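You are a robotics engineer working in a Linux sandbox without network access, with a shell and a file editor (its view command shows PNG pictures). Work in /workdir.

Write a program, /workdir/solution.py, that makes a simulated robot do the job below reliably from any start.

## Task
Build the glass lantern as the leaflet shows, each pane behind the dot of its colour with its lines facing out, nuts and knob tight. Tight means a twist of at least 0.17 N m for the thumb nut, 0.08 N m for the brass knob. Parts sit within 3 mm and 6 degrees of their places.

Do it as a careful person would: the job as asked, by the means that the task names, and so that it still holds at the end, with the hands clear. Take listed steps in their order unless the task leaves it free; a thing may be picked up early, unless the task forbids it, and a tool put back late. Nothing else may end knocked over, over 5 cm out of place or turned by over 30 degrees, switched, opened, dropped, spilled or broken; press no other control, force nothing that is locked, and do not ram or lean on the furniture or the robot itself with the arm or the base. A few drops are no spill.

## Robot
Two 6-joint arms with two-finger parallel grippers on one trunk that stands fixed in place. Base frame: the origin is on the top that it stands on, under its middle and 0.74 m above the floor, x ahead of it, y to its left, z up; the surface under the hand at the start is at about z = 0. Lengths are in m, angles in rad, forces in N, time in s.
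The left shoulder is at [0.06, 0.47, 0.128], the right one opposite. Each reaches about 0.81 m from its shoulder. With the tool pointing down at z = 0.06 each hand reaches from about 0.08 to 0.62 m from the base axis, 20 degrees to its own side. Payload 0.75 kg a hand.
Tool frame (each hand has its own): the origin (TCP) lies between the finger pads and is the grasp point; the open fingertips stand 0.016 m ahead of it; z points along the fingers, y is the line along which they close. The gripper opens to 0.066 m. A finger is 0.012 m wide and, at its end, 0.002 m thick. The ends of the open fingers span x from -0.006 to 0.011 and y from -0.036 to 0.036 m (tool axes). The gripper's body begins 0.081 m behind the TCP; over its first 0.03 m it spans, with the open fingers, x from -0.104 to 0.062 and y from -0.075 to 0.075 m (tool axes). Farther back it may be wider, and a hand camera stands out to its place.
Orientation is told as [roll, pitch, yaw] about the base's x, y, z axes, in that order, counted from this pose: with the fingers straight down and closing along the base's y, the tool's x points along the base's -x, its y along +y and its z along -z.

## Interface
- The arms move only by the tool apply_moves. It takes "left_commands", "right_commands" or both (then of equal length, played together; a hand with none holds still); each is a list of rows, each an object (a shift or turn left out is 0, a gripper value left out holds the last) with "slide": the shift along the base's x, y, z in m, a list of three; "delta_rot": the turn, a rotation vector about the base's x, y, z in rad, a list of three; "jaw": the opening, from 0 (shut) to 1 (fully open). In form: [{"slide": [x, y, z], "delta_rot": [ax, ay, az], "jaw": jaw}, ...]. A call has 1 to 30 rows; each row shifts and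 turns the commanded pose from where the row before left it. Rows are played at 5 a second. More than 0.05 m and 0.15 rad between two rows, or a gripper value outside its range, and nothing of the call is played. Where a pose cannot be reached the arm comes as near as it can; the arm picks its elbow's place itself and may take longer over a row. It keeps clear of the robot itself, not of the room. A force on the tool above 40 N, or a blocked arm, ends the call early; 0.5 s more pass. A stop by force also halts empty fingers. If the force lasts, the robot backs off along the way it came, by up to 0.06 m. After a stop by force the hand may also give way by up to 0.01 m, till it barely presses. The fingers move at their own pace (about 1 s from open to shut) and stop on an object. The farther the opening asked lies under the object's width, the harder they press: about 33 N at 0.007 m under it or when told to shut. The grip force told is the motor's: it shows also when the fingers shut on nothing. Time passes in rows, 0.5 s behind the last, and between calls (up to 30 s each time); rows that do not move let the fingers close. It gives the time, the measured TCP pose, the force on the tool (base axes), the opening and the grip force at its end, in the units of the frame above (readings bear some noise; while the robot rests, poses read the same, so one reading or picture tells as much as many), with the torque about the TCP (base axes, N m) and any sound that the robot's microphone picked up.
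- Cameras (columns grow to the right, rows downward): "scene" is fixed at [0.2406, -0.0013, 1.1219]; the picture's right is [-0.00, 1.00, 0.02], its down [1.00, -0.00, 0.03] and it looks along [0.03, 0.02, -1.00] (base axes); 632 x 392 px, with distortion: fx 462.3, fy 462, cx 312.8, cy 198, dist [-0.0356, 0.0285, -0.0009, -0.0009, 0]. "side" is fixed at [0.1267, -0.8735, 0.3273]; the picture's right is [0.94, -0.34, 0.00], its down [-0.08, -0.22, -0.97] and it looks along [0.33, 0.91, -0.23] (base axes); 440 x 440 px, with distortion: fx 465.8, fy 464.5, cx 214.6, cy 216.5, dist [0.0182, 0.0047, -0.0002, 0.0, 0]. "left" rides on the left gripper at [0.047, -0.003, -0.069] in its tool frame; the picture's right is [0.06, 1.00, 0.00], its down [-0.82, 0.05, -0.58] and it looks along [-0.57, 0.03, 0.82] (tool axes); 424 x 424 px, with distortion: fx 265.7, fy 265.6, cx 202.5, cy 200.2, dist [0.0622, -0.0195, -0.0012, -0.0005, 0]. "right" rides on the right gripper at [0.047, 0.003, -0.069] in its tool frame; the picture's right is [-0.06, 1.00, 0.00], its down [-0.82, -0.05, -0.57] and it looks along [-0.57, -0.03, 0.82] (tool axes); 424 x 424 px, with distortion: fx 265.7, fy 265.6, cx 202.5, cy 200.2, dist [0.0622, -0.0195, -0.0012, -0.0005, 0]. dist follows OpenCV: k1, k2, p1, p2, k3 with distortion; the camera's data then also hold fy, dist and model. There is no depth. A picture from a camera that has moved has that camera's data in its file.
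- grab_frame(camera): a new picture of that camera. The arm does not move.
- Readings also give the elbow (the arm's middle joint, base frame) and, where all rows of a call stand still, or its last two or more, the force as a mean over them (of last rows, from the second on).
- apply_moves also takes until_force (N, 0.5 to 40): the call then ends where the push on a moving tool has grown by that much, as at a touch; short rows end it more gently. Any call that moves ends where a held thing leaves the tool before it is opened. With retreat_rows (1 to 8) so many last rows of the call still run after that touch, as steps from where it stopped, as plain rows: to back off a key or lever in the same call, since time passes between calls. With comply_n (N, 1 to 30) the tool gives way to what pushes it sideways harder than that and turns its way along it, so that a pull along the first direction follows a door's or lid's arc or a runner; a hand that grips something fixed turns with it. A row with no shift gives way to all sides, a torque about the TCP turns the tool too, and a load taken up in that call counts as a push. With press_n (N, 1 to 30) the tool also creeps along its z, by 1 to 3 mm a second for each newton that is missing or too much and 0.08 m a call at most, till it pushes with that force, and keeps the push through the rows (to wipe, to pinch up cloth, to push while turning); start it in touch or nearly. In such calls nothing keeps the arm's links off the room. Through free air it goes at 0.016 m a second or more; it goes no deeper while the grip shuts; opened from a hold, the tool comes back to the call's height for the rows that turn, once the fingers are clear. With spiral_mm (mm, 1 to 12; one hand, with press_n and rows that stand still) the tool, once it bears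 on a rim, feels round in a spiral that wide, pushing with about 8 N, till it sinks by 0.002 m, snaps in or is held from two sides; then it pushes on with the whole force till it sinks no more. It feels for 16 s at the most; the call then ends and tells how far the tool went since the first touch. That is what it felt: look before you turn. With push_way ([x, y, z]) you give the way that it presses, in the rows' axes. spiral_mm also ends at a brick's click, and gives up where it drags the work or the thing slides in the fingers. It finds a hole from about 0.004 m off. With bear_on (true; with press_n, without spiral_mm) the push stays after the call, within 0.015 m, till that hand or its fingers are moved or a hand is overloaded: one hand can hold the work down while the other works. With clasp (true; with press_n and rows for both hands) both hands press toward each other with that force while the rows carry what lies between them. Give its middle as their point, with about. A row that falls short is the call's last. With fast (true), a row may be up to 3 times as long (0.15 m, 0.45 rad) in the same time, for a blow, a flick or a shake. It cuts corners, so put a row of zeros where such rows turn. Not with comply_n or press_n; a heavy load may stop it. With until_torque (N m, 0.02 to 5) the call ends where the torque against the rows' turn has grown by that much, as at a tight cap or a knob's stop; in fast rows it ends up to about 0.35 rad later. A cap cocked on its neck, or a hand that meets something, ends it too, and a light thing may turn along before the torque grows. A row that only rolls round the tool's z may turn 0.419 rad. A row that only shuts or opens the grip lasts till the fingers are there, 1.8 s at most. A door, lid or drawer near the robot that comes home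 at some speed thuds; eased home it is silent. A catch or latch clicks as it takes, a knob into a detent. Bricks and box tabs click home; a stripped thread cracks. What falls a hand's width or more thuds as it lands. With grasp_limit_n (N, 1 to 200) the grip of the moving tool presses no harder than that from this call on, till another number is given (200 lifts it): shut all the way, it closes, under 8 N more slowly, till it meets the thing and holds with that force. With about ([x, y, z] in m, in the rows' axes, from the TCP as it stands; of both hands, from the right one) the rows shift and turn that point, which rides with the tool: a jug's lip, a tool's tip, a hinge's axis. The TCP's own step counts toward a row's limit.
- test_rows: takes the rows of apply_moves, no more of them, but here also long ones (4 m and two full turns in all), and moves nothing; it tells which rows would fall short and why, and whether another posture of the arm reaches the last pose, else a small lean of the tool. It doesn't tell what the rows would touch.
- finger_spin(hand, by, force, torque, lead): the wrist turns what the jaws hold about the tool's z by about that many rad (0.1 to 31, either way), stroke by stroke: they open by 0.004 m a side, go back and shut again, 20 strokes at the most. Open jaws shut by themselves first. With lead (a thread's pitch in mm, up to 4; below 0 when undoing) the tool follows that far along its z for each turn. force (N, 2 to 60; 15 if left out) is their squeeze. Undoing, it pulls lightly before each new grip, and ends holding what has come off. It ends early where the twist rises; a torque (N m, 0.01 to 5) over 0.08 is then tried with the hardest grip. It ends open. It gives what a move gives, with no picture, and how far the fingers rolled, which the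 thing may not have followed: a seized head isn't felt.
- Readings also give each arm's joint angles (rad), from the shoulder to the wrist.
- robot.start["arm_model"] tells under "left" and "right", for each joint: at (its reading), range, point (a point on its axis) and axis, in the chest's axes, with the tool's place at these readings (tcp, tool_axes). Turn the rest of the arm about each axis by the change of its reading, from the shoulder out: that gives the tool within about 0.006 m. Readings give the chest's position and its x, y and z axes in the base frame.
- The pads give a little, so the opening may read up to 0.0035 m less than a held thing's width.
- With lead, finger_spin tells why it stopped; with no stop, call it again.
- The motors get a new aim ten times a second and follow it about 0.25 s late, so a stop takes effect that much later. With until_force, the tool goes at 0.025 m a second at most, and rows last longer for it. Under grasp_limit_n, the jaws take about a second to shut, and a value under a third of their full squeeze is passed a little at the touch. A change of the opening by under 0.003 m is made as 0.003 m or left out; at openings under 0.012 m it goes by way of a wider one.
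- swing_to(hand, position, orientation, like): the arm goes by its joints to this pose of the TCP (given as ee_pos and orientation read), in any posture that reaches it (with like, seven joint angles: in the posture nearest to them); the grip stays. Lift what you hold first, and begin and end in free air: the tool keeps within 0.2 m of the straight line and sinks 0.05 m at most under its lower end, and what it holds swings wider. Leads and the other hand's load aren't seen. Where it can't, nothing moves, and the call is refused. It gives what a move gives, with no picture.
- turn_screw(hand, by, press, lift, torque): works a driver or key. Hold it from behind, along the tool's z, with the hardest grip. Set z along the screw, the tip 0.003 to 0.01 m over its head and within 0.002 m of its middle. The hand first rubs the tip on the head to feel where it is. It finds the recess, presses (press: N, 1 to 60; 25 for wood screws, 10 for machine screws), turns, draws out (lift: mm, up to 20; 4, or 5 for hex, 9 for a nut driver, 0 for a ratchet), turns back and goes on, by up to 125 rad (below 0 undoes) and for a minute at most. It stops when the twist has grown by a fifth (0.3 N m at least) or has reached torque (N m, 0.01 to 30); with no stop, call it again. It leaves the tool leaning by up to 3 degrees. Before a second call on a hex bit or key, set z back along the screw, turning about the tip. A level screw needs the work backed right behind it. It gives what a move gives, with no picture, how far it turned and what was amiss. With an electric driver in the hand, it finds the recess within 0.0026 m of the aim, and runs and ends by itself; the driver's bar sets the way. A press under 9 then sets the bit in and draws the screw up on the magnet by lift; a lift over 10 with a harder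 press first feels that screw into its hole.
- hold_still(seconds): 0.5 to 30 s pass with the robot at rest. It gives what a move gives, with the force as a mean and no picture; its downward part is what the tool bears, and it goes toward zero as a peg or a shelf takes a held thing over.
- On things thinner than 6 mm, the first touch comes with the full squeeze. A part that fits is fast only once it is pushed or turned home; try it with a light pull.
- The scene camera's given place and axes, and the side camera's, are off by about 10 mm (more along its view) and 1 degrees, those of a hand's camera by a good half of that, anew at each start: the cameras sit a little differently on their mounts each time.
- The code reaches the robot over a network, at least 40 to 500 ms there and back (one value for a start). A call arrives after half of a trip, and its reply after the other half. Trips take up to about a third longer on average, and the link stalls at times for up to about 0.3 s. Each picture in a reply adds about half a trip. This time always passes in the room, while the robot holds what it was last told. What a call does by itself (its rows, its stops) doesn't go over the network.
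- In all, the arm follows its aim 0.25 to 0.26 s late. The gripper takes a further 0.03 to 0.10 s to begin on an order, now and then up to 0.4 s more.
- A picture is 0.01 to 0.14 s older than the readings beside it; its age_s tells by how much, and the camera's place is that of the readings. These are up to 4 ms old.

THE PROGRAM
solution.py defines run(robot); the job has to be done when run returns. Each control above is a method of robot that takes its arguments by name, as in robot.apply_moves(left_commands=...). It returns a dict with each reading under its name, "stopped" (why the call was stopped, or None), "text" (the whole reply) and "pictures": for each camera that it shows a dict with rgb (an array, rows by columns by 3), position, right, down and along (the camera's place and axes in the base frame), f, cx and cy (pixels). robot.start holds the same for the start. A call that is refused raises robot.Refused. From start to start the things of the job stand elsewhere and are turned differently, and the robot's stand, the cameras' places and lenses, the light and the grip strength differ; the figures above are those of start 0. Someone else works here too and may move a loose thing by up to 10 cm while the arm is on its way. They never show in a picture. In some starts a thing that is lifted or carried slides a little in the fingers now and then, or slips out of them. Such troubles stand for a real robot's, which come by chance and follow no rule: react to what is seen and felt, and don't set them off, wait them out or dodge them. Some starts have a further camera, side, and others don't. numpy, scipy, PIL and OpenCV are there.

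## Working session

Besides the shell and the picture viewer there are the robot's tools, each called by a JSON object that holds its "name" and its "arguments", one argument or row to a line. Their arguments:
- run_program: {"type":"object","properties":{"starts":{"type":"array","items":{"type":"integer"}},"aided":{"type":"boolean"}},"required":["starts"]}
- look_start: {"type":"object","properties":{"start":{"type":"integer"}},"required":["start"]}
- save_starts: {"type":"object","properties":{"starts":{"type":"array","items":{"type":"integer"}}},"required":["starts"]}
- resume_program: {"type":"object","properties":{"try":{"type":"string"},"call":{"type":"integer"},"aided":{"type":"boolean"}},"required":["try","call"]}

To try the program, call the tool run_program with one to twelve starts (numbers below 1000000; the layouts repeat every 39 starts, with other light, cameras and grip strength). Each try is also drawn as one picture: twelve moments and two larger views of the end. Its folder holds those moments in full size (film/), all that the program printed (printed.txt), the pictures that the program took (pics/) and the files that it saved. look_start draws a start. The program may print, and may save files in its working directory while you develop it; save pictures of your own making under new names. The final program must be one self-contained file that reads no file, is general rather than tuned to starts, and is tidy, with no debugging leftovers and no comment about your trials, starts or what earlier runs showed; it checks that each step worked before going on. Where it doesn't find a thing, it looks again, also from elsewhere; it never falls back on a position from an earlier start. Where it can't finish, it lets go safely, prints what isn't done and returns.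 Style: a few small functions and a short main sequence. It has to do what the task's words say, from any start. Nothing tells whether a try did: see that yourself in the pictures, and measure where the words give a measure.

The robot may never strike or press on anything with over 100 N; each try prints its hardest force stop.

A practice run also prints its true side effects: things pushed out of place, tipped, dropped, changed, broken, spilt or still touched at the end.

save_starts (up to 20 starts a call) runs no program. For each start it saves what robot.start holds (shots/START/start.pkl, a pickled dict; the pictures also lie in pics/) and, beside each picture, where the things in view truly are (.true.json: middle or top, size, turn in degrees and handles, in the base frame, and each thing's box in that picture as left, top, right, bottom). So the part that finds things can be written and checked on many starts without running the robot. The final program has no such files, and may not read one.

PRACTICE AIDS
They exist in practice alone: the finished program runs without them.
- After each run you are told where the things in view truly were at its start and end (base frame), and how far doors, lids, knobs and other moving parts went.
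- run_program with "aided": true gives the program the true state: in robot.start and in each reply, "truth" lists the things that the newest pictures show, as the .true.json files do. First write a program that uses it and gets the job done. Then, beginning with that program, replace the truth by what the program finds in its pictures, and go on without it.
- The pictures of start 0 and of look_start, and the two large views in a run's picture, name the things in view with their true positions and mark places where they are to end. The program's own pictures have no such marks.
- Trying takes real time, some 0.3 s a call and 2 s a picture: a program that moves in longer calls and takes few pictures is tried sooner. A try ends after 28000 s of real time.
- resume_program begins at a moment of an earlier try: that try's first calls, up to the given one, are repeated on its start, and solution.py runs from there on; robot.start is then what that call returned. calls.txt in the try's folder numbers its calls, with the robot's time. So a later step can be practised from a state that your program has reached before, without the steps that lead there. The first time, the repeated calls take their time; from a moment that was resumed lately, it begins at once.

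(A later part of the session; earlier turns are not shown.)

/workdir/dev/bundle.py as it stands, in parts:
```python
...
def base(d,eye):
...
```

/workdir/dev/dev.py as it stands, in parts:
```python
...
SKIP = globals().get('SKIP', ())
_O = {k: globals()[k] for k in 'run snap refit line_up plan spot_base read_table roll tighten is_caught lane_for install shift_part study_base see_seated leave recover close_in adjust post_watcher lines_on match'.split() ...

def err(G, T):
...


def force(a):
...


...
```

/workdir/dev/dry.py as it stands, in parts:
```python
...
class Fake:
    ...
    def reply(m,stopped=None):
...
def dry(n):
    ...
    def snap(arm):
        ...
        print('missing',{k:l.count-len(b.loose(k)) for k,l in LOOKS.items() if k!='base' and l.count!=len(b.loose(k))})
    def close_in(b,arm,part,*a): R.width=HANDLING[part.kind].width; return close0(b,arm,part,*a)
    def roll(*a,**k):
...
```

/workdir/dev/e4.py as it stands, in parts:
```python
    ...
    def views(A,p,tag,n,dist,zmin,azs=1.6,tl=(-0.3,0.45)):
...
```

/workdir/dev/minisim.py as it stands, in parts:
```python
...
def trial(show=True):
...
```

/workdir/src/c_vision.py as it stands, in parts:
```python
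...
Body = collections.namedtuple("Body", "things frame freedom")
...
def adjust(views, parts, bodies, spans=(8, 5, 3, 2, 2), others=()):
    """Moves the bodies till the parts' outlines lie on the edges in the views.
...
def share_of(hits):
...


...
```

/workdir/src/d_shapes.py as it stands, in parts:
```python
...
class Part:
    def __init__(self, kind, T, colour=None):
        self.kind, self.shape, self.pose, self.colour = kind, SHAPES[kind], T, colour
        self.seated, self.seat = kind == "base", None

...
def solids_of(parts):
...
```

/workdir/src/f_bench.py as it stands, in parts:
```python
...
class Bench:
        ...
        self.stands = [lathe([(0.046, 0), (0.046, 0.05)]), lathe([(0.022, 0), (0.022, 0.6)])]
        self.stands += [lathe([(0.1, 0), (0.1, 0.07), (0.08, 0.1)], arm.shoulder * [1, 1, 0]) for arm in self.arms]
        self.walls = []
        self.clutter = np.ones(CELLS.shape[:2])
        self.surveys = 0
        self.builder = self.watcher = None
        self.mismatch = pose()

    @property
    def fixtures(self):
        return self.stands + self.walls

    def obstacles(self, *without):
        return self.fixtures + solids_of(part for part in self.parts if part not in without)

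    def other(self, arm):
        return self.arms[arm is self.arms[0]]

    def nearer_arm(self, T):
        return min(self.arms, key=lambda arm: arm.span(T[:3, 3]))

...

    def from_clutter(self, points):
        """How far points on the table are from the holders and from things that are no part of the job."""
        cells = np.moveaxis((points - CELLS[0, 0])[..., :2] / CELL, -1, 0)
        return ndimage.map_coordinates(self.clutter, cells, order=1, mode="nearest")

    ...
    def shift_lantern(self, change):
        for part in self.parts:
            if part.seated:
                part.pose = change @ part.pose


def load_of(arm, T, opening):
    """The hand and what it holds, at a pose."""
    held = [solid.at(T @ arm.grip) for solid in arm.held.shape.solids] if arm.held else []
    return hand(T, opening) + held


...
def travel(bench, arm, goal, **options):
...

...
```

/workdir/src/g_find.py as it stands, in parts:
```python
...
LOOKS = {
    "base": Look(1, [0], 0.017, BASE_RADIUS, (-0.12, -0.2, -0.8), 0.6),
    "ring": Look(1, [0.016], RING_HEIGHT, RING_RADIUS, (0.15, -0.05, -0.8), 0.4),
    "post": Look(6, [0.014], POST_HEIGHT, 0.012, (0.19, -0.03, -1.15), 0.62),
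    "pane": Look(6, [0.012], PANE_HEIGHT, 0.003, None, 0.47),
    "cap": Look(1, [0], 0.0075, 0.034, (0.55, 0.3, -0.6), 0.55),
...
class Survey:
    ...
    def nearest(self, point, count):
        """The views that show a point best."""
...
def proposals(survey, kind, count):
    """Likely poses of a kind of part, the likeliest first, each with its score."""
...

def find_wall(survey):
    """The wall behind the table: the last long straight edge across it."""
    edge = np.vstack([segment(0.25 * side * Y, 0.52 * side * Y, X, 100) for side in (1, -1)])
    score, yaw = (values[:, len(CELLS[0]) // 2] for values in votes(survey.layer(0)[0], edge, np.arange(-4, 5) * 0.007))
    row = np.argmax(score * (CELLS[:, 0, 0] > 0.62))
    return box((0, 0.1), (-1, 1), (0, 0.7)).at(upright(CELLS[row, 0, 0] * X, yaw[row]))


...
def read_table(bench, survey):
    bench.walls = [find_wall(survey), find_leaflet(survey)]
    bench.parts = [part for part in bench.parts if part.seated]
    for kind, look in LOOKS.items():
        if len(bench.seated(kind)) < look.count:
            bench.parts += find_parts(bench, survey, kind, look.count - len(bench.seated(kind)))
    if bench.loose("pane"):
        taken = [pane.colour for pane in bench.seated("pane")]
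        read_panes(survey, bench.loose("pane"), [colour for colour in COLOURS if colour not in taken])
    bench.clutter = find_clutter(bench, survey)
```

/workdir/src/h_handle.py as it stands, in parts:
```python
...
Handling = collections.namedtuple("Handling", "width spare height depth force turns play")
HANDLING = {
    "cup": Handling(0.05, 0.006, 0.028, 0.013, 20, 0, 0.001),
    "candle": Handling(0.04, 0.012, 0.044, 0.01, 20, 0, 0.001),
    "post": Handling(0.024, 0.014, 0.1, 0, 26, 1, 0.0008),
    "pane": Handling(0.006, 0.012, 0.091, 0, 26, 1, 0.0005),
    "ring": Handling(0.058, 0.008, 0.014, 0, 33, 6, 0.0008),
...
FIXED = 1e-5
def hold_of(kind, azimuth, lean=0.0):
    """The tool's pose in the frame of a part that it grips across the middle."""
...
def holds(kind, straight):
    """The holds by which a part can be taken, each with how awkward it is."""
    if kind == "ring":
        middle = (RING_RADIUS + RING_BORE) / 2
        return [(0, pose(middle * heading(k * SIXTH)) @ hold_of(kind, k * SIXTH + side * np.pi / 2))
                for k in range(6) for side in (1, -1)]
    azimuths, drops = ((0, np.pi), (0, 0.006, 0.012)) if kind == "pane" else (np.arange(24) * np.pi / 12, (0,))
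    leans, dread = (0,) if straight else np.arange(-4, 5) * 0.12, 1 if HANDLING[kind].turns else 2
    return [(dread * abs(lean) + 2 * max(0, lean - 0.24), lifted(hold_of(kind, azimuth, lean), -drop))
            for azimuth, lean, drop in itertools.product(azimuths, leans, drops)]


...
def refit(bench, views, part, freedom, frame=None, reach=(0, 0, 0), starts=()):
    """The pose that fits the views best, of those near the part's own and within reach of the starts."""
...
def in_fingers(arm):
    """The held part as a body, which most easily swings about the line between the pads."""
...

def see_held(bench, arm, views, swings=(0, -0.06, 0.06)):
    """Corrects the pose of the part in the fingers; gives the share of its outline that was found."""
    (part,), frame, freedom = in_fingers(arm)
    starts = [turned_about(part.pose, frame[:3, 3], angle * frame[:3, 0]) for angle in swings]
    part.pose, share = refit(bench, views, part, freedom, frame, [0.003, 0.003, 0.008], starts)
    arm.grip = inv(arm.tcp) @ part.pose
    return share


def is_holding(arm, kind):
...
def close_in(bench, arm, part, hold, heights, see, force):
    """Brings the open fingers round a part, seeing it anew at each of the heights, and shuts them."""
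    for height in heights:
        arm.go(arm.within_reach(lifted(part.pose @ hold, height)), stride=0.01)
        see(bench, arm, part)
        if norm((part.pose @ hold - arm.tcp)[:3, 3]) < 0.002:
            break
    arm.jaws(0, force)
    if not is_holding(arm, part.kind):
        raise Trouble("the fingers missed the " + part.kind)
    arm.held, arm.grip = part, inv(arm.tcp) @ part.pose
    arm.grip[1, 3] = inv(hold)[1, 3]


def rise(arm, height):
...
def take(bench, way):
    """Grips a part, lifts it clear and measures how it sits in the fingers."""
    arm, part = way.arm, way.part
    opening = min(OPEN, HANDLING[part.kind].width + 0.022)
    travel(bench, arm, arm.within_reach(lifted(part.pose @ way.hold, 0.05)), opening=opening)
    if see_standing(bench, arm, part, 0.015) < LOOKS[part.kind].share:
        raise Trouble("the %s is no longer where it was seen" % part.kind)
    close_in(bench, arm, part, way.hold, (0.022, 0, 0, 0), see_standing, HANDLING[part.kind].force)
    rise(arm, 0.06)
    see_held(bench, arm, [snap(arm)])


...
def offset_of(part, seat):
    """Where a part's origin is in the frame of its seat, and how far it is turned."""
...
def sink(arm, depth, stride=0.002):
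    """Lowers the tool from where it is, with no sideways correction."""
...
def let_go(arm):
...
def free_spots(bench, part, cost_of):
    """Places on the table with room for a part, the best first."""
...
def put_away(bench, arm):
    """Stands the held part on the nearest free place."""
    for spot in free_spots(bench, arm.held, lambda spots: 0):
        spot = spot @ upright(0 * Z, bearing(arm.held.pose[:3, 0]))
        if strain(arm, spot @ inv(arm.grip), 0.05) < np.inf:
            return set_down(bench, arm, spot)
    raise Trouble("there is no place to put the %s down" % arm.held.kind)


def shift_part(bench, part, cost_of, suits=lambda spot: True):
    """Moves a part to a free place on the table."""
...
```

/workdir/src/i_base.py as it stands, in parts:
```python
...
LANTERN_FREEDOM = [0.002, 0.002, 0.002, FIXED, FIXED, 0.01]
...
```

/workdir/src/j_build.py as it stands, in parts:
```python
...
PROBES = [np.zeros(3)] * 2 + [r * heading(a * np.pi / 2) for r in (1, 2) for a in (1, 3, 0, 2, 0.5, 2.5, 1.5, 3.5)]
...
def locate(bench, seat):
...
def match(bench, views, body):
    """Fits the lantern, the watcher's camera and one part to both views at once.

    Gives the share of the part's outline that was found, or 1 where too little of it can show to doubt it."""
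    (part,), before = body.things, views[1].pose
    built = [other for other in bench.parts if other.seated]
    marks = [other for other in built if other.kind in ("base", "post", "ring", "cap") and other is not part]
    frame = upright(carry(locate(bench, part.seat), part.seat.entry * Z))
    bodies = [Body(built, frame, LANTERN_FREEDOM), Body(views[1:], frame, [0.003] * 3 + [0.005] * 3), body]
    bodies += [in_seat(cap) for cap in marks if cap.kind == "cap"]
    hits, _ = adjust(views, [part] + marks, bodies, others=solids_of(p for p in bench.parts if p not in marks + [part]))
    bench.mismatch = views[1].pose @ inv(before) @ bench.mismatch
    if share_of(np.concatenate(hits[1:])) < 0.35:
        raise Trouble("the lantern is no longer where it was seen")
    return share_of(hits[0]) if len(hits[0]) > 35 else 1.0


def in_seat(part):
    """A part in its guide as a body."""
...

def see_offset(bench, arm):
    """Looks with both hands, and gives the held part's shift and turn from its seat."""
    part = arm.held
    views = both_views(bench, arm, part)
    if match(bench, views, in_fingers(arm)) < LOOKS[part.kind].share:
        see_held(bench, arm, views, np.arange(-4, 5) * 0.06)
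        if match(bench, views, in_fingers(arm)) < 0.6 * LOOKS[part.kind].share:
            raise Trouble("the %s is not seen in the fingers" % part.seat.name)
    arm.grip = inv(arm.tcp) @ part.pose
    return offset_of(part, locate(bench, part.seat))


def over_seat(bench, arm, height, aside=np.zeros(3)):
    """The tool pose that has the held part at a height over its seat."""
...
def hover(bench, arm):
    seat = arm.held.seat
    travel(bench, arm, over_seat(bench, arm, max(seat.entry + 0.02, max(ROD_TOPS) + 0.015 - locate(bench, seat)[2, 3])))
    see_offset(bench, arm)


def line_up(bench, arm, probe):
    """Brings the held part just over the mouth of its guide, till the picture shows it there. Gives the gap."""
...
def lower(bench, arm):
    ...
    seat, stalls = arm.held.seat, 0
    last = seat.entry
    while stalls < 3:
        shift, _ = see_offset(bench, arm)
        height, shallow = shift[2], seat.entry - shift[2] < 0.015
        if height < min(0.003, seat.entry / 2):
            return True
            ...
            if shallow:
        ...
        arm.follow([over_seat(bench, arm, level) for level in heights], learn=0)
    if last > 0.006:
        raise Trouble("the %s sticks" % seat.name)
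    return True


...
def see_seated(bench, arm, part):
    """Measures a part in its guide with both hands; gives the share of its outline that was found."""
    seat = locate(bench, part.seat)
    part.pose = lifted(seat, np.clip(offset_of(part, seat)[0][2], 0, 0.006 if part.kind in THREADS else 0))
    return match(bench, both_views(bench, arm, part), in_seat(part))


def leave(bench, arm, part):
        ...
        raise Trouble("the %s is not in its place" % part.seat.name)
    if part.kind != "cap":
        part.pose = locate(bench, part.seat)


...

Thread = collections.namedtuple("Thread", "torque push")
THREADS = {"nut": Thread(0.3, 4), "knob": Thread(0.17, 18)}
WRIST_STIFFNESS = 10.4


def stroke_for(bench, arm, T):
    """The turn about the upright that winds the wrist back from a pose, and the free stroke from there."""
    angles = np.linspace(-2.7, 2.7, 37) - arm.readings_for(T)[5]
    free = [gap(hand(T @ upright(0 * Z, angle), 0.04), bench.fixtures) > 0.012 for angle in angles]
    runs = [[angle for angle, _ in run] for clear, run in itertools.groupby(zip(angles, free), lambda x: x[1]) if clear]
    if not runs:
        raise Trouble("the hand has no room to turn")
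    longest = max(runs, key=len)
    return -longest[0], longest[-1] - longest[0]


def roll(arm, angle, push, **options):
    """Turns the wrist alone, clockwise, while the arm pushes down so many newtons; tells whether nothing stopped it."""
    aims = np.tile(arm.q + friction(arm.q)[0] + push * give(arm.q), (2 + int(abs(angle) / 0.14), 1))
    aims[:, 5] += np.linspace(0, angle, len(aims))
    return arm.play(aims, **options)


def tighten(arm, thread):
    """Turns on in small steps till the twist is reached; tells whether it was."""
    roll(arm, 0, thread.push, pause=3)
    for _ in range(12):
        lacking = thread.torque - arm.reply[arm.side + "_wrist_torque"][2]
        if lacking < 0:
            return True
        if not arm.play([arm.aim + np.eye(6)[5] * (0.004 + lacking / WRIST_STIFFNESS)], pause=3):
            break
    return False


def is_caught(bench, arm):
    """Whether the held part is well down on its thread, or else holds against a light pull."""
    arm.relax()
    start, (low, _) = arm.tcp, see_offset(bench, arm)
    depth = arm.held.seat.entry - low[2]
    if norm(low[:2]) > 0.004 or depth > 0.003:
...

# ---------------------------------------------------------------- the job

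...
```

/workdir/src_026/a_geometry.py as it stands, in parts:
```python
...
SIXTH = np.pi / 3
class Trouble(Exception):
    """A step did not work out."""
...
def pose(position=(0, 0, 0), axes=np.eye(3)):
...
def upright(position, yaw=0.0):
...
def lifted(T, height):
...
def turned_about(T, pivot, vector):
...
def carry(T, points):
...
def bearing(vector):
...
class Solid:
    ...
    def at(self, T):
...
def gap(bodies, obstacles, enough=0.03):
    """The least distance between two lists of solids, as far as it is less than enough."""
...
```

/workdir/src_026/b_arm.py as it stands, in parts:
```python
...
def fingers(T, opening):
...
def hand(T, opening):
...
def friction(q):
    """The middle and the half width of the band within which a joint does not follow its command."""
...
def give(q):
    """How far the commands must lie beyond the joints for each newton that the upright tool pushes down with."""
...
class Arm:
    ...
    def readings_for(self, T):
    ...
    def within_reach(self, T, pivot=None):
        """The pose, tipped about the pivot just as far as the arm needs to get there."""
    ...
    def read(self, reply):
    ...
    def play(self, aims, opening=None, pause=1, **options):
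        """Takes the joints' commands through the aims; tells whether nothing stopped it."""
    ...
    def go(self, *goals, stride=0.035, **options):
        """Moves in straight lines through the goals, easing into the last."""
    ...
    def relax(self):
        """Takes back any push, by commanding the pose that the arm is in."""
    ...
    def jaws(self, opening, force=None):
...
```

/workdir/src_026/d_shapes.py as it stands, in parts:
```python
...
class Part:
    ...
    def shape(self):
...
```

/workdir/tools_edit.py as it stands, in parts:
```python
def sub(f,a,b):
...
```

View /workdir/tmp/m1.png

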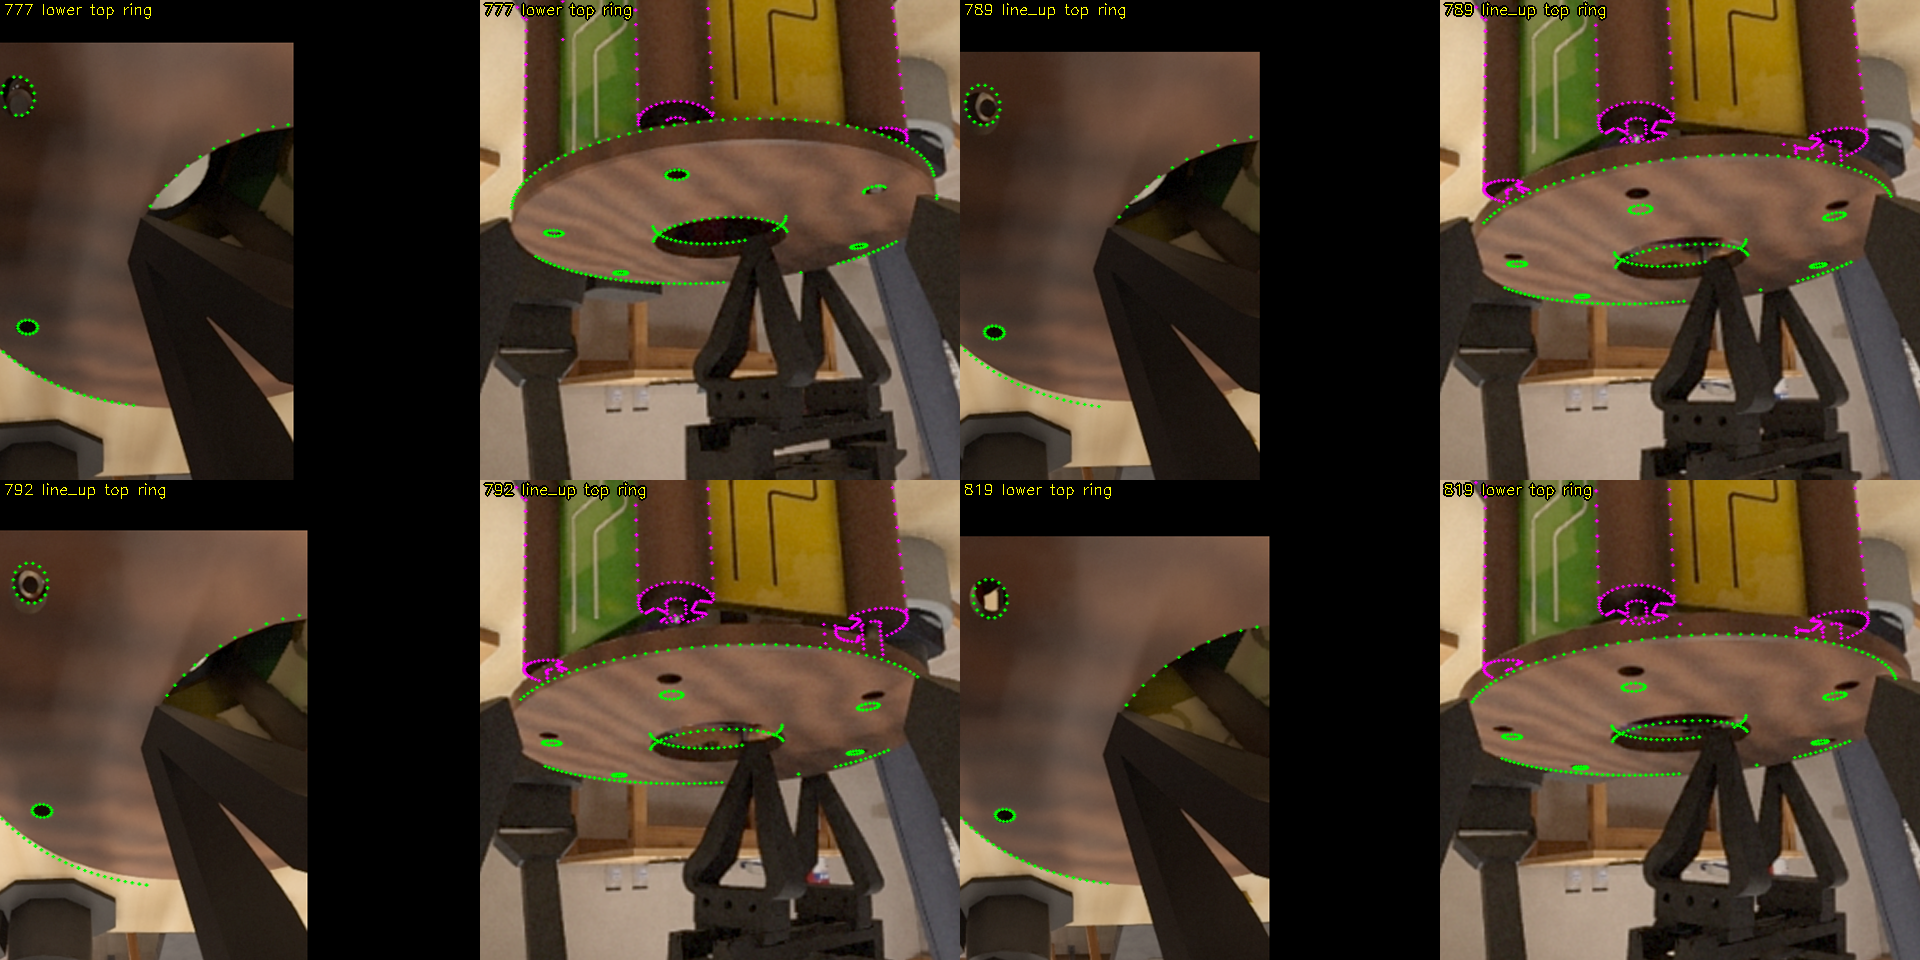

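```bash
cd /workdir; cp -r src src_028
cat > tmp/e.py <<'E'
from tools_edit import sub
H='src/h_handle.py'; J='src/j_build.py'; G='src/g_find.py'; F='src/f_bench.py'; D='src/d_shapes.py'; I='src/i_base.py'
sub(H,'"candle": Handling(0.04, 0.012, 0.044, 0.01, 20','"candle": Handling(0.04, 0.012, 0.042, 0.006, 20')
sub(H,'"post": Handling(0.024, 0.014, 0.1, 0,','"post": Handling(0.024, 0.014, 0.092, 0,')
sub(H,'((0, np.pi), (0, 0.006, 0.012)) if','((0, np.pi), (0.006, 0, 0.012)) if')
sub(H,'''    return [(dread * abs(lean) + 2 * max(0, lean - 0.24), lifted(hold_of(kind, azimuth, lean), -drop))
''','''    return [(dread * abs(lean) + 2 * max(0, lean - 0.24) + 30 * abs(drop - drops[0]), lifted(hold_of(kind, azimuth, lean), -drop))
''')
sub(H,'''def see_held(bench, arm, views, swings=(0, -0.06, 0.06)):
    """Corrects the pose of the part in the fingers; gives the share of its outline that was found."""
    (part,), frame, freedom = in_fingers(arm)
    starts = [turned_about(part.pose, frame[:3, 3], angle * frame[:3, 0]) for angle in swings]
    part.pose, share = refit(bench, views, part, freedom, frame, [0.003, 0.003, 0.008], starts)
    arm.grip = inv(arm.tcp) @ part.pose
    return share
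''','''def see_held(bench, arm, views):
    """Corrects the pose of the part in the fingers, where it may have swung or slid down."""
    (part,), frame, freedom = in_fingers(arm)
    swings = [angle * frame[:3, 0] for angle in np.arange(-4, 5) * 0.06] + [angle * frame[:3, 1] for angle in (-0.05, 0.05)]
    slide = min(0.014, LOOKS[part.kind].top / 3)
    starts = [turned_about(lifted(part.pose, 0.006 - slide), frame[:3, 3], swing) for swing in swings]
    part.pose, _ = refit(bench, views, part, freedom, frame, [0.003, 0.003, slide + 0.003], starts)
    arm.grip = inv(arm.tcp) @ part.pose
''')
sub(H,'''    for height in heights:
        arm.go(arm.within_reach(lifted(part.pose @ hold, height)), stride=0.01)
        see(bench, arm, part)
        if norm((part.pose @ hold - arm.tcp)[:3, 3]) < 0.002:
            break
    arm.jaws(0, force)
''','''    for attempt, height in enumerate(heights + [0] * 6):
        arm.go(*[arm.within_reach(lifted(part.pose @ hold, height + run_up)) for run_up in (0.008, 0)], stride=0.01)
        if see(bench, arm, part) < 0.7 * LOOKS[part.kind].share:
            raise Trouble("the %s is no longer where it was seen" % part.kind)
        if norm((part.pose @ hold - arm.tcp)[:3, 3]) < 0.0016 + 0.0003 * attempt:
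            break
    else:
        raise Trouble("the fingers do not get round the " + part.kind)
    arm.jaws(0, force)
''')
sub(H,'''    """Grips a part, lifts it clear and measures how it sits in the fingers."""''','''    """Grips a part and lifts it clear."""''')
sub(H,'''way.hold, (0.022, 0, 0, 0), see_standing, HANDLING[part.kind].force)
    rise(arm, 0.06)
    see_held(bench, arm, [snap(arm)])
''','''way.hold, [0.022], see_standing, HANDLING[part.kind].force)
    part.home = part.pose
    rise(arm, 0.06)
''')
sub(H,'''    """Stands the held part on the nearest free place."""
    for spot in free_spots(bench, arm.held, lambda spots: 0):
        spot = spot @ upright(0 * Z, bearing(arm.held.pose[:3, 0]))
''','''    """Stands the held part on the nearest free place; a pane goes back into its rack."""
    part = arm.held
    yaw = upright(0 * Z, bearing(part.pose[:3, 0]))
    for spot in [part.home] if part.kind == "pane" else [spot @ yaw for spot in free_spots(bench, part, lambda spots: 0)]:
''')
sub(H,'''% arm.held.kind)


def shift_part''','''% part.kind)


def shift_part''')
sub(D,'self.seated, self.seat = kind == "base", None','self.seated, self.seat, self.home = kind == "base", None, None')
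sub(F,'''    """The hand and what it holds, at a pose."""
    held = [solid.at(T @ arm.grip) for solid in arm.held.shape.solids] if arm.held else []
''','''    """The hand and what it holds, at a pose, with room for that to slide down in the fingers."""
    held = [solid.at(lifted(T @ arm.grip, -slide)) for solid in arm.held.shape.solids for slide in (0, 0.012)] if arm.held else []
''')
sub(F,'''    def from_clutter(self''','''    @property
    def built(self):
        return [part for part in self.parts if part.seated]

    def from_clutter(self''')
sub(F,'''        for part in self.parts:
            if part.seated:
                part.pose = change @ part.pose
''','''        for part in self.built:
            part.pose = change @ part.pose
''')
sub(G,'''def find_wall(survey):''','''def landmarks(bench, *without):
    """The parts by whose edges the lantern is told, and the solids of all the others."""
    marks = [part for part in bench.built if part.kind in ("base", "post", "ring", "cap") and part not in without]
    return marks, solids_of(part for part in bench.parts if part not in marks + list(without))


def find_lantern(bench, survey):
    """Finds anew where the base stands with all that is built on it."""
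    yaw, trials = bearing(bench.base.pose[:3, 0]), []
    spots = [bench.base.pose] + [T for _, T in proposals(survey, "base", 4)]
    for turn, spot in itertools.product(np.array([0, 1, -1, 2, -2, 3]) * SIXTH / 7, spots):
        bench.shift_lantern(upright(spot[:3, 3], yaw + turn) @ inv(bench.base.pose))
        views, (marks, others) = survey.nearest(carry(spot, 0.05 * Z), 5), landmarks(bench)
        if views:
            body = Body(bench.built, bench.base.pose, [0.01, 0.01, 0.001, FIXED, FIXED, 0.1])
            hits, _ = adjust(views, marks, [body], (8, 5, 3, 3), others)
            trials.append((share_of(np.concatenate(hits)), bench.base.pose))
            if trials[-1][0] > 0.6:
                break
    bench.shift_lantern(max(trials, key=lambda trial: trial[0])[1] @ inv(bench.base.pose))


def find_wall(survey):''')
sub(G,'''    bench.parts = [part for part in bench.parts if part.seated]
''','''    bench.parts = bench.built
    find_lantern(bench, survey)
''')
sub(J,'''    built = [other for other in bench.parts if other.seated]
    marks = [other for other in built if other.kind in ("base", "post", "ring", "cap") and other is not part]
''','''    marks, others = landmarks(bench, part)
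''')
sub(J,'''    bodies = [Body(built, frame, LANTERN_FREEDOM), Body(views[1:], frame, [0.003] * 3 + [0.005] * 3), body]
    bodies += [in_seat(cap) for cap in marks if cap.kind == "cap"]
    hits, _ = adjust(views, [part] + marks, bodies, others=solids_of(p for p in bench.parts if p not in marks + [part]))
''','''    bodies = [Body(bench.built, frame, LANTERN_FREEDOM), Body(views[1:], frame, [0.003] * 3 + [0.005] * 3), body]
    bodies += [Body([cap], cap.pose, [0.002] * 2 + [FIXED] * 4) for cap in marks if cap.kind == "cap"]
    hits, _ = adjust(views, [part] + marks, bodies, others=others)
''')
sub(J,'def see_offset(bench, arm):','def see_offset(bench, arm, doubt=0.72):')
sub(J,'''    if match(bench, views, in_fingers(arm)) < LOOKS[part.kind].share:
        see_held(bench, arm, views, np.arange(-4, 5) * 0.06)
''','''    if match(bench, views, in_fingers(arm)) < doubt:
        see_held(bench, arm, views)
''')
sub(J,'max(seat.entry + 0.02, max','max(seat.entry + 0.03, max')
sub(J,'''        shift, _ = see_offset(bench, arm)
        height, shallow = shift[2], seat.entry - shift[2] < 0.015
''','''        shift, _ = see_offset(bench, arm, 0.4)
        height, shallow = shift[2], seat.entry - shift[2] < min(0.015, max(0.005, seat.entry / 3))
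''')
sub(J,'    if last > 0.006:\n','    if last > 0.011:\n')
sub(J,'''    if part.kind != "cap":
        part.pose = locate(bench, part.seat)
''','''    part.pose = locate(bench, part.seat) @ pose(shift * [1, 1, 0] * (part.kind == "cap"))
''')
s=open(J).read(); a=s.index('Thread = collections'); b=s.index('# ---------------------------------------------------------------- the job')
s=s[:a]+'''Thread = collections.namedtuple("Thread", "torque push")
THREADS = {"nut": Thread(0.3, 4), "knob": Thread(0.16, 11)}
WRIST_STIFFNESS = 10.4
FLAT = np.pi / 4
RUN_UP = 0.35


def stroke_for(bench, arm, T, run_up=0.0):
    """The turn about the upright, by whole flats of a nut, that winds the wrist back from a pose, and the stroke from there."""
    angles = np.linspace(-2.78, 2.78, 38) - arm.readings_for(T)[5]
    free = [gap(hand(T @ upright(0 * Z, angle), 0.04), bench.fixtures) > 0.012 for angle in angles]
    runs = [[angle for angle, _ in run] for clear, run in itertools.groupby(zip(angles, free), lambda x: x[1]) if clear]
    if not runs:
        raise Trouble("the hand has no room to turn")
    longest = max(runs, key=len)
    back = FLAT * np.floor((-longest[0] - run_up) / FLAT)
    return back, longest[-1] + back


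def roll(arm, angle, push, **options):
    """Turns the wrist alone, clockwise, while the arm pushes down so many newtons; tells whether nothing stopped it."""
    aims = np.tile(arm.q + friction(arm.q)[0] + push * give(arm.q), (2 + int(abs(angle) / 0.14), 1))
    aims[:, 5] += np.linspace(0, angle, len(aims))
    free = arm.play(aims, **options)
    if not is_holding(arm, arm.held.kind):
        raise Trouble("the %s has slipped from the fingers" % arm.held.kind)
    return free


def twist(arm):
    return arm.reply[arm.side + "_wrist_torque"][2]


def tighten(arm, stroke, thread):
    """Turns the held part till it meets its seat, then on in small steps; tells whether the twist was reached.

    It is eased back first, since the stop on torque needs a free run to measure from."""
    roll(arm, -RUN_UP, thread.push / 2)
    if roll(arm, min(stroke + RUN_UP, 3.9), thread.push, until_torque=thread.torque / 2) and twist(arm) < 0.12:
        return False
    roll(arm, 0, thread.push, pause=3)
    for _ in range(8):
        lacking = thread.torque - twist(arm)
        if lacking < 0:
            return True
        if not arm.play([arm.aim + np.eye(6)[5] * (0.004 + lacking / WRIST_STIFFNESS)], pause=3):
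            break
    return False


def start_thread(bench, arm):
    """Sets the held part on its thread and gives it a first turn."""
    part = arm.held
    back, stroke = stroke_for(bench, arm, over_seat(bench, arm, 0))
    part.seat = part.seat._replace(local=part.seat.local @ upright(0 * Z, back))
    hover(bench, arm)
    for probe in PROBES[:10]:
        sink(arm, line_up(bench, arm, probe) + 0.008)
        wound = arm.q[5]
        roll(arm, stroke, 6, until_torque=0.15)
        shift, _ = see_offset(bench, arm, 0.5)
        if shift[2] < part.seat.entry - 0.0014 and norm(shift[:2]) < 0.003:
            return arm.relax()
        roll(arm, wound - arm.q[5], 0)
    raise Trouble("the %s does not take its thread" % part.seat.name)


def fasten(bench, arm, part):
    """Turns a part down its thread, stroke by stroke, till it is tight."""
    thread, on_corners = THREADS[part.kind], False
    for _ in range(36):
        seat = locate(bench, part.seat)
        height = offset_of(part, seat)[0][2]
        azimuth, closing = bearing(-(inv(seat) @ arm.tcp)[:3, 0]) + on_corners * FLAT / 2, height < 0.0022
        back, stroke = stroke_for(bench, arm, seat @ hold_of(part.kind, azimuth), closing * RUN_UP)
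        part.pose, hold = lifted(seat, height), hold_of(part.kind, azimuth + back)
        if norm((part.pose @ hold - arm.tcp)[:3, 3]) > 0.02:
            travel(bench, arm, lifted(part.pose @ hold, 0.03), opening=0.045)
            see_seated(bench, arm, part)
        close_in(bench, arm, part, hold, [], see_seated, 33)
        if closing:
            tight = tighten(arm, stroke, thread)
        else:
            tight = False
            roll(arm, stroke, 4, until_torque=0.15)
        on_corners = arm.opening > 0.0233
        arm.relax()
        let_go(arm)
        if tight and see_seated(bench, arm, part) and offset_of(part, locate(bench, part.seat))[0][2] < 0.0012:
            return
    raise Trouble("the %s does not get tight" % part.seat.name)


'''+s[b:]
open(J,'w').write(s)
sub(J,'0, 0.006 if part.kind in THREADS else 0))','0, 0.007 if part.kind in THREADS else 0))')
E
./py tmp/e.py; grep -n "FIXED =" src/*; sed -i 's/^FIXED = 1e-5\n//' src/h_handle.py
```

```text
src/h_handle.py:17:FIXED = 1e-5
```

```bash
cd /workdir; cat > tmp/e.py <<'E'
from tools_edit import sub
J='src/j_build.py'
s=open(J).read(); a=s.index('def fasten('); b=s.index('# ---------------------------------------------------------------- the job')
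s=s[:a]+'''def height_of(bench, part):
    return offset_of(part, locate(bench, part.seat))[0][2]


def regrip(bench, arm, part, height, azimuth, run_up):
    """Winds the open hand back and grips a part on its thread; gives the stroke that the wrist has from there."""
    seat = locate(bench, part.seat)
    back, stroke = stroke_for(bench, arm, seat @ hold_of(part.kind, azimuth), run_up)
    part.pose, hold = lifted(seat, max(0, height)), hold_of(part.kind, azimuth + back)
    if norm((part.pose @ hold - arm.tcp)[:3, 3]) > 0.02:
        travel(bench, arm, lifted(part.pose @ hold, 0.03), opening=0.045)
        see_seated(bench, arm, part)
    close_in(bench, arm, part, hold, [], see_seated, 33)
    return stroke


def fasten(bench, arm, part):
    """Turns a part down its thread, stroke by stroke, till it is tight."""
    thread, height, azimuth, idle = THREADS[part.kind], height_of(bench, part), None, 0
    on_corners = False
    for _ in range(30):
        closing = height < 0.002
        azimuth = bearing(-(inv(locate(bench, part.seat)) @ arm.tcp)[:3, 0]) + on_corners * FLAT / 2
        stroke = regrip(bench, arm, part, height, azimuth, closing * RUN_UP)
        height = height_of(bench, part)
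        if closing:
            tight = tighten(arm, stroke, thread._replace(push=thread.push * (1 + idle / 6)))
        else:
            tight = False
            roll(arm, stroke, 4, until_torque=0.15)
        on_corners = arm.opening > ACROSS_FLATS
        arm.relax()
        let_go(arm)
        if tight and height < 0.0016:
            return
        idle += height < 0.0006
        height -= PITCH * stroke / (2 * np.pi)
        if idle > 5:
            break
    raise Trouble("the %s does not get tight" % part.seat.name)


'''+s[b:]
s=s.replace('''thread, height, azimuth, idle = THREADS[part.kind], height_of(bench, part), None, 0
    on_corners = False''','thread, height, on_corners, idle = THREADS[part.kind], height_of(bench, part), False, 0')
s=s.replace('''FLAT = np.pi / 4
RUN_UP = 0.35
''','''PITCH, FLAT, ACROSS_FLATS = 0.001, np.pi / 4, 0.0233
RUN_UP = 0.35
''')
open(J,'w').write(s)
D='dev/dev.py'
sub(D,'tighten is_caught lane_for','tighten find_lantern lane_for')
s=open(D).read(); a=s.index('def tighten('); b=s.index('def close_in(')
s=s[:a]+'''def tighten(arm, stroke, thread):
    c = CALLS[0]; ok = _O['tighten'](arm, stroke, thread)
    print('  %d TIGHT' % CALLS[0], ok, 'push %.0f' % thread.push, 'torques', *['%.2f' % q[arm.side + '_wrist_torque'][2] for n, _, _, q in REPLIES[c:]], force(arm))
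    return ok


def find_lantern(bench, survey):
    T = bench.base.pose; t = time.time(); _O['find_lantern'](bench, survey); print('  %d LANTERN' % CALLS[0], *err(T, bench.base.pose), '%.0fs' % (time.time() - t))


'''+s[b:]
open(D,'w').write(s)
E
./py tmp/e.py; cat dev/dry.py; cat dryall.sh; cat tmp/dry.py
```

```text
"""Kinematic dry run with stubbed vision: checks planning and the code paths."""
from dev.lab import *
import json, io, contextlib, time
KIND={'post':('post',.053,np.pi),'pane':('pane',.05,np.pi),'cup':('cup',.016,0),'votive':('candle',.025,0),'top ring':('ring',.004,0),'nut':('nut',.006,0),'cap':('cap',.0222,0),'knob':('knob',.0147,0)}
def things(n):
    th={}
    for f in glob.glob(f'shots/{n}/pics/000_*.true.json'):
        for t in json.load(open(f))['things']: th[t['name'],tuple(t['centre'])]=t
    return list(th.values())
class Fake:
    Refused=RuntimeError
    def __init__(m,n):
        m.start=pickle.load(open(f'shots/{n}/start.pkl','rb')); m.arms={k:Arm(m,k) for k in ('left','right')}
        m.C={k:a.forward(a.aim) for k,a in m.arms.items()}; m.open=dict(left=.066,right=.066); m.width=.02; m.strokes=0; m.torque=0; m.calls=0; m.rows=0; m.floor=None
    def reply(m,stopped=None):
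        r=dict(stopped=stopped,text='')
        for k,a in m.arms.items():
            T=a.forward(a.q); r.update({k+'_ee_pos':T[:3,3],k+'_orientation':Rotation.from_matrix(T[:3,:3]@DOWN).as_euler('xyz'),k+'_gripper_width':m.open[k],k+'_wrist_torque':[0,0,m.torque],k+'_ft_force':[0,0,0],k+'_finger_force':0})
        return r
    def apply_moves(m,left_commands=None,right_commands=None,until_torque=None,grasp_limit_n=None):
        k='left' if left_commands else 'right'; a=m.arms[k]; rows=left_commands or right_commands; assert len(rows)<=30; m.calls+=1; m.rows+=len(rows)
        for row in rows:
            sl,dr=np.array(row.get('slide',[0,0,0.])),np.array(row.get('delta_rot',[0,0,0.])); assert norm(sl)<=.05 and norm(dr)<=.15
            if 'jaw' in row: assert 0<=row['jaw']<=1; m.open[k]=row['jaw']*.066 or m.width-.002; m.torque=0
            m.C[k]=pose(m.C[k][:3,3]+sl,rot(dr)@m.C[k][:3,:3]); aim=a.joints(m.C[k])
            if norm(a.wrist(m.C[k]))>.6055 or (aim<JOINT_LOW-.1).any() or (aim>JOINT_HIGH+.1).any(): print('UNREACHABLE',k,aim.round(2),norm(a.wrist(m.C[k])))
            sag,band=friction(a.q); e=aim-sag-a.q; q=a.q+e-np.clip(e,-band,band)
            if m.floor: q[:5]=a.q[:5]
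            a.q=q
        m.torque*=1.4
        if until_torque:
            m.strokes+=1
            if m.strokes%5==0: m.torque=.1; m.C[k]=a.forward(a.resting_aim); return m.reply('torque')
        return m.reply()
def dry(n):
    R=Fake(n); th=things(n); O=s._O
    def snap(arm):
        class V: pose=arm.tcp@arm.mount; blinds=[]
        R.calls+=1; return V
    def find_base(b):
        if b.base not in b.parts:
            t=[t for t in th if 'base' in t['name']][0]; b.base.pose=upright(np.array(t['centre'])*[1,1,0],np.radians(t['yaw'])-np.pi/2); b.parts.append(b.base)
    def study_base(b):
        b.dots=COLOURS
        for arm,st in itertools.product(b.arms,STUDIES):
            T=study_pose(arm,b.base,*st)
            if arm.reaches(T) and gap(hand(T,OPEN),b.fixtures)>.015: travel(b,arm,T,opening=OPEN)
    def read_table(b,_):
        if len(b.parts)>1: return
        b.walls=[box((.69,.8),(-1,1),(0,.7))]
        for t in th:
            for w,(kind,h,y) in KIND.items():
                if t['name'].endswith(w) or w=='votive' and w in t['name']: b.parts.append(Part(kind,upright(np.array(t['centre'][:2]+[t['foot_top_z'][0]]),np.radians(t['yaw'])+y),t['name'].split()[0] if kind=='pane' else None))
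        rng=np.random.default_rng(n); P=sorted(b.loose('post'),key=lambda p:p.pose[:3,3]@b.loose('post')[0].pose[:3,0])[-3:]
        for p in P: b.parts.append(Part('nut',pose(carry(p.pose,np.array([.057,0,0])))))
        mask=np.zeros(CELLS.shape[:2],bool)
        for p in b.loose('pane'): l=carry(inv(p.pose),CELLS); mask|=(abs(l[...,0])<.044)&(abs(l[...,1])<.025)
        for p in b.loose('post'): l=carry(inv(p.pose),CELLS); mask|=(abs(l[...,0]+.02)<.06)&(abs(l[...,1])<.032)
        for p in b.loose('ring'): l=carry(inv(p.pose),CELLS); mask|=norm(l[...,:2],axis=2)<.1
        b.clutter=CELL*ndimage.distance_transform_edt(~mask)
        for kind in ('cap','knob'):
            while 1:
                p=np.array([rng.uniform(.15,.665),rng.uniform(-.47,-.05),0])
                if b.room(p[None])[0]>(.03 if p[0]>.62 else .07) and norm(p-[.06,-.47,0])<.64: b.parts.append(Part(kind,pose(p))); break
        print('missing',{k:l.count-len(b.loose(k)) for k,l in LOOKS.items() if k!='base' and l.count!=len(b.loose(k))})
    def close_in(b,arm,part,*a): R.width=HANDLING[part.kind].width; return close0(b,arm,part,*a)
    def roll(*a,**k):
        R.floor=True; r=roll0(*a,**k); return r
    def match(b,v,body):
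        p=body.things[0]
        if p.seated: p.pose=locate(b,p.seat)
        return 1.
    def let_go(arm): R.floor=False; return let0(arm)
    def install(b,seat):
        if [p for p in b.loose(seat.kind) if p.colour==seat.colour]: return inst0(b,seat)
        if seat.anchor!='cap' and seat.kind in('ring','cap'): p=Part(seat.kind,locate(b,seat)); p.seated=True; p.seat=seat; b.parts.append(p)
    s.snap,s.find_base,s.study_base,s.read_table,s.Survey,s.close_in,s.roll,s.let_go,s.install=snap,find_base,study_base,read_table,lambda v:None,close_in,roll,let_go,install
    s.refit=lambda b,v,part,*a,**k:(part.pose,1.); s.match=match; s.lines_on=lambda v,T:T[1,1]
    s.CALLS[0]=0; O['run'](R); print('calls',R.calls,'rows',R.rows)
close0,roll0,let0,inst0=s.close_in,s.roll,s.let_go,s.install
if __name__=='__main__' or True:
    for n in map(int,sys.argv[1:]):
        f=io.StringIO(); t=time.time()
        with contextlib.redirect_stdout(f):
            try: dry(n)
            except Exception: import traceback; traceback.print_exc(file=f,limit=-4)
        open(f'tmp/dry{n}.txt','w').write(f.getvalue())
        print(n,'%.0fs'%(time.time()-t),*[l for l in f.getvalue().splitlines() if not l.startswith(('  0','0 ')) or 'SHIFT' in l],sep=' | ')
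export OMP_NUM_THREADS=1 OPENBLAS_NUM_THREADS=1; (./py tmp/dry.py $(seq 0 2 38) > tmp/o1.txt 2>&1 &  ./py tmp/dry.py $(seq 1 2 38) > tmp/o2.txt 2>&1; wait); cat tmp/o1.txt tmp/o2.txt | sed 's/0 SHIFTED \([a-z]*\) \[[^]]*\] \[[^]]*\]/\1/g; s/missing {} | //; s/ | / /g; s/ rows.*//' > tmp/o3.txt;  grep -v "Tr\|UNR" tmp/o3.txt | tr '\n' ';'; echo; grep "Tr\|UNR" tmp/o3.txt | cut -c1-400 | head -8
import dev.dry
```

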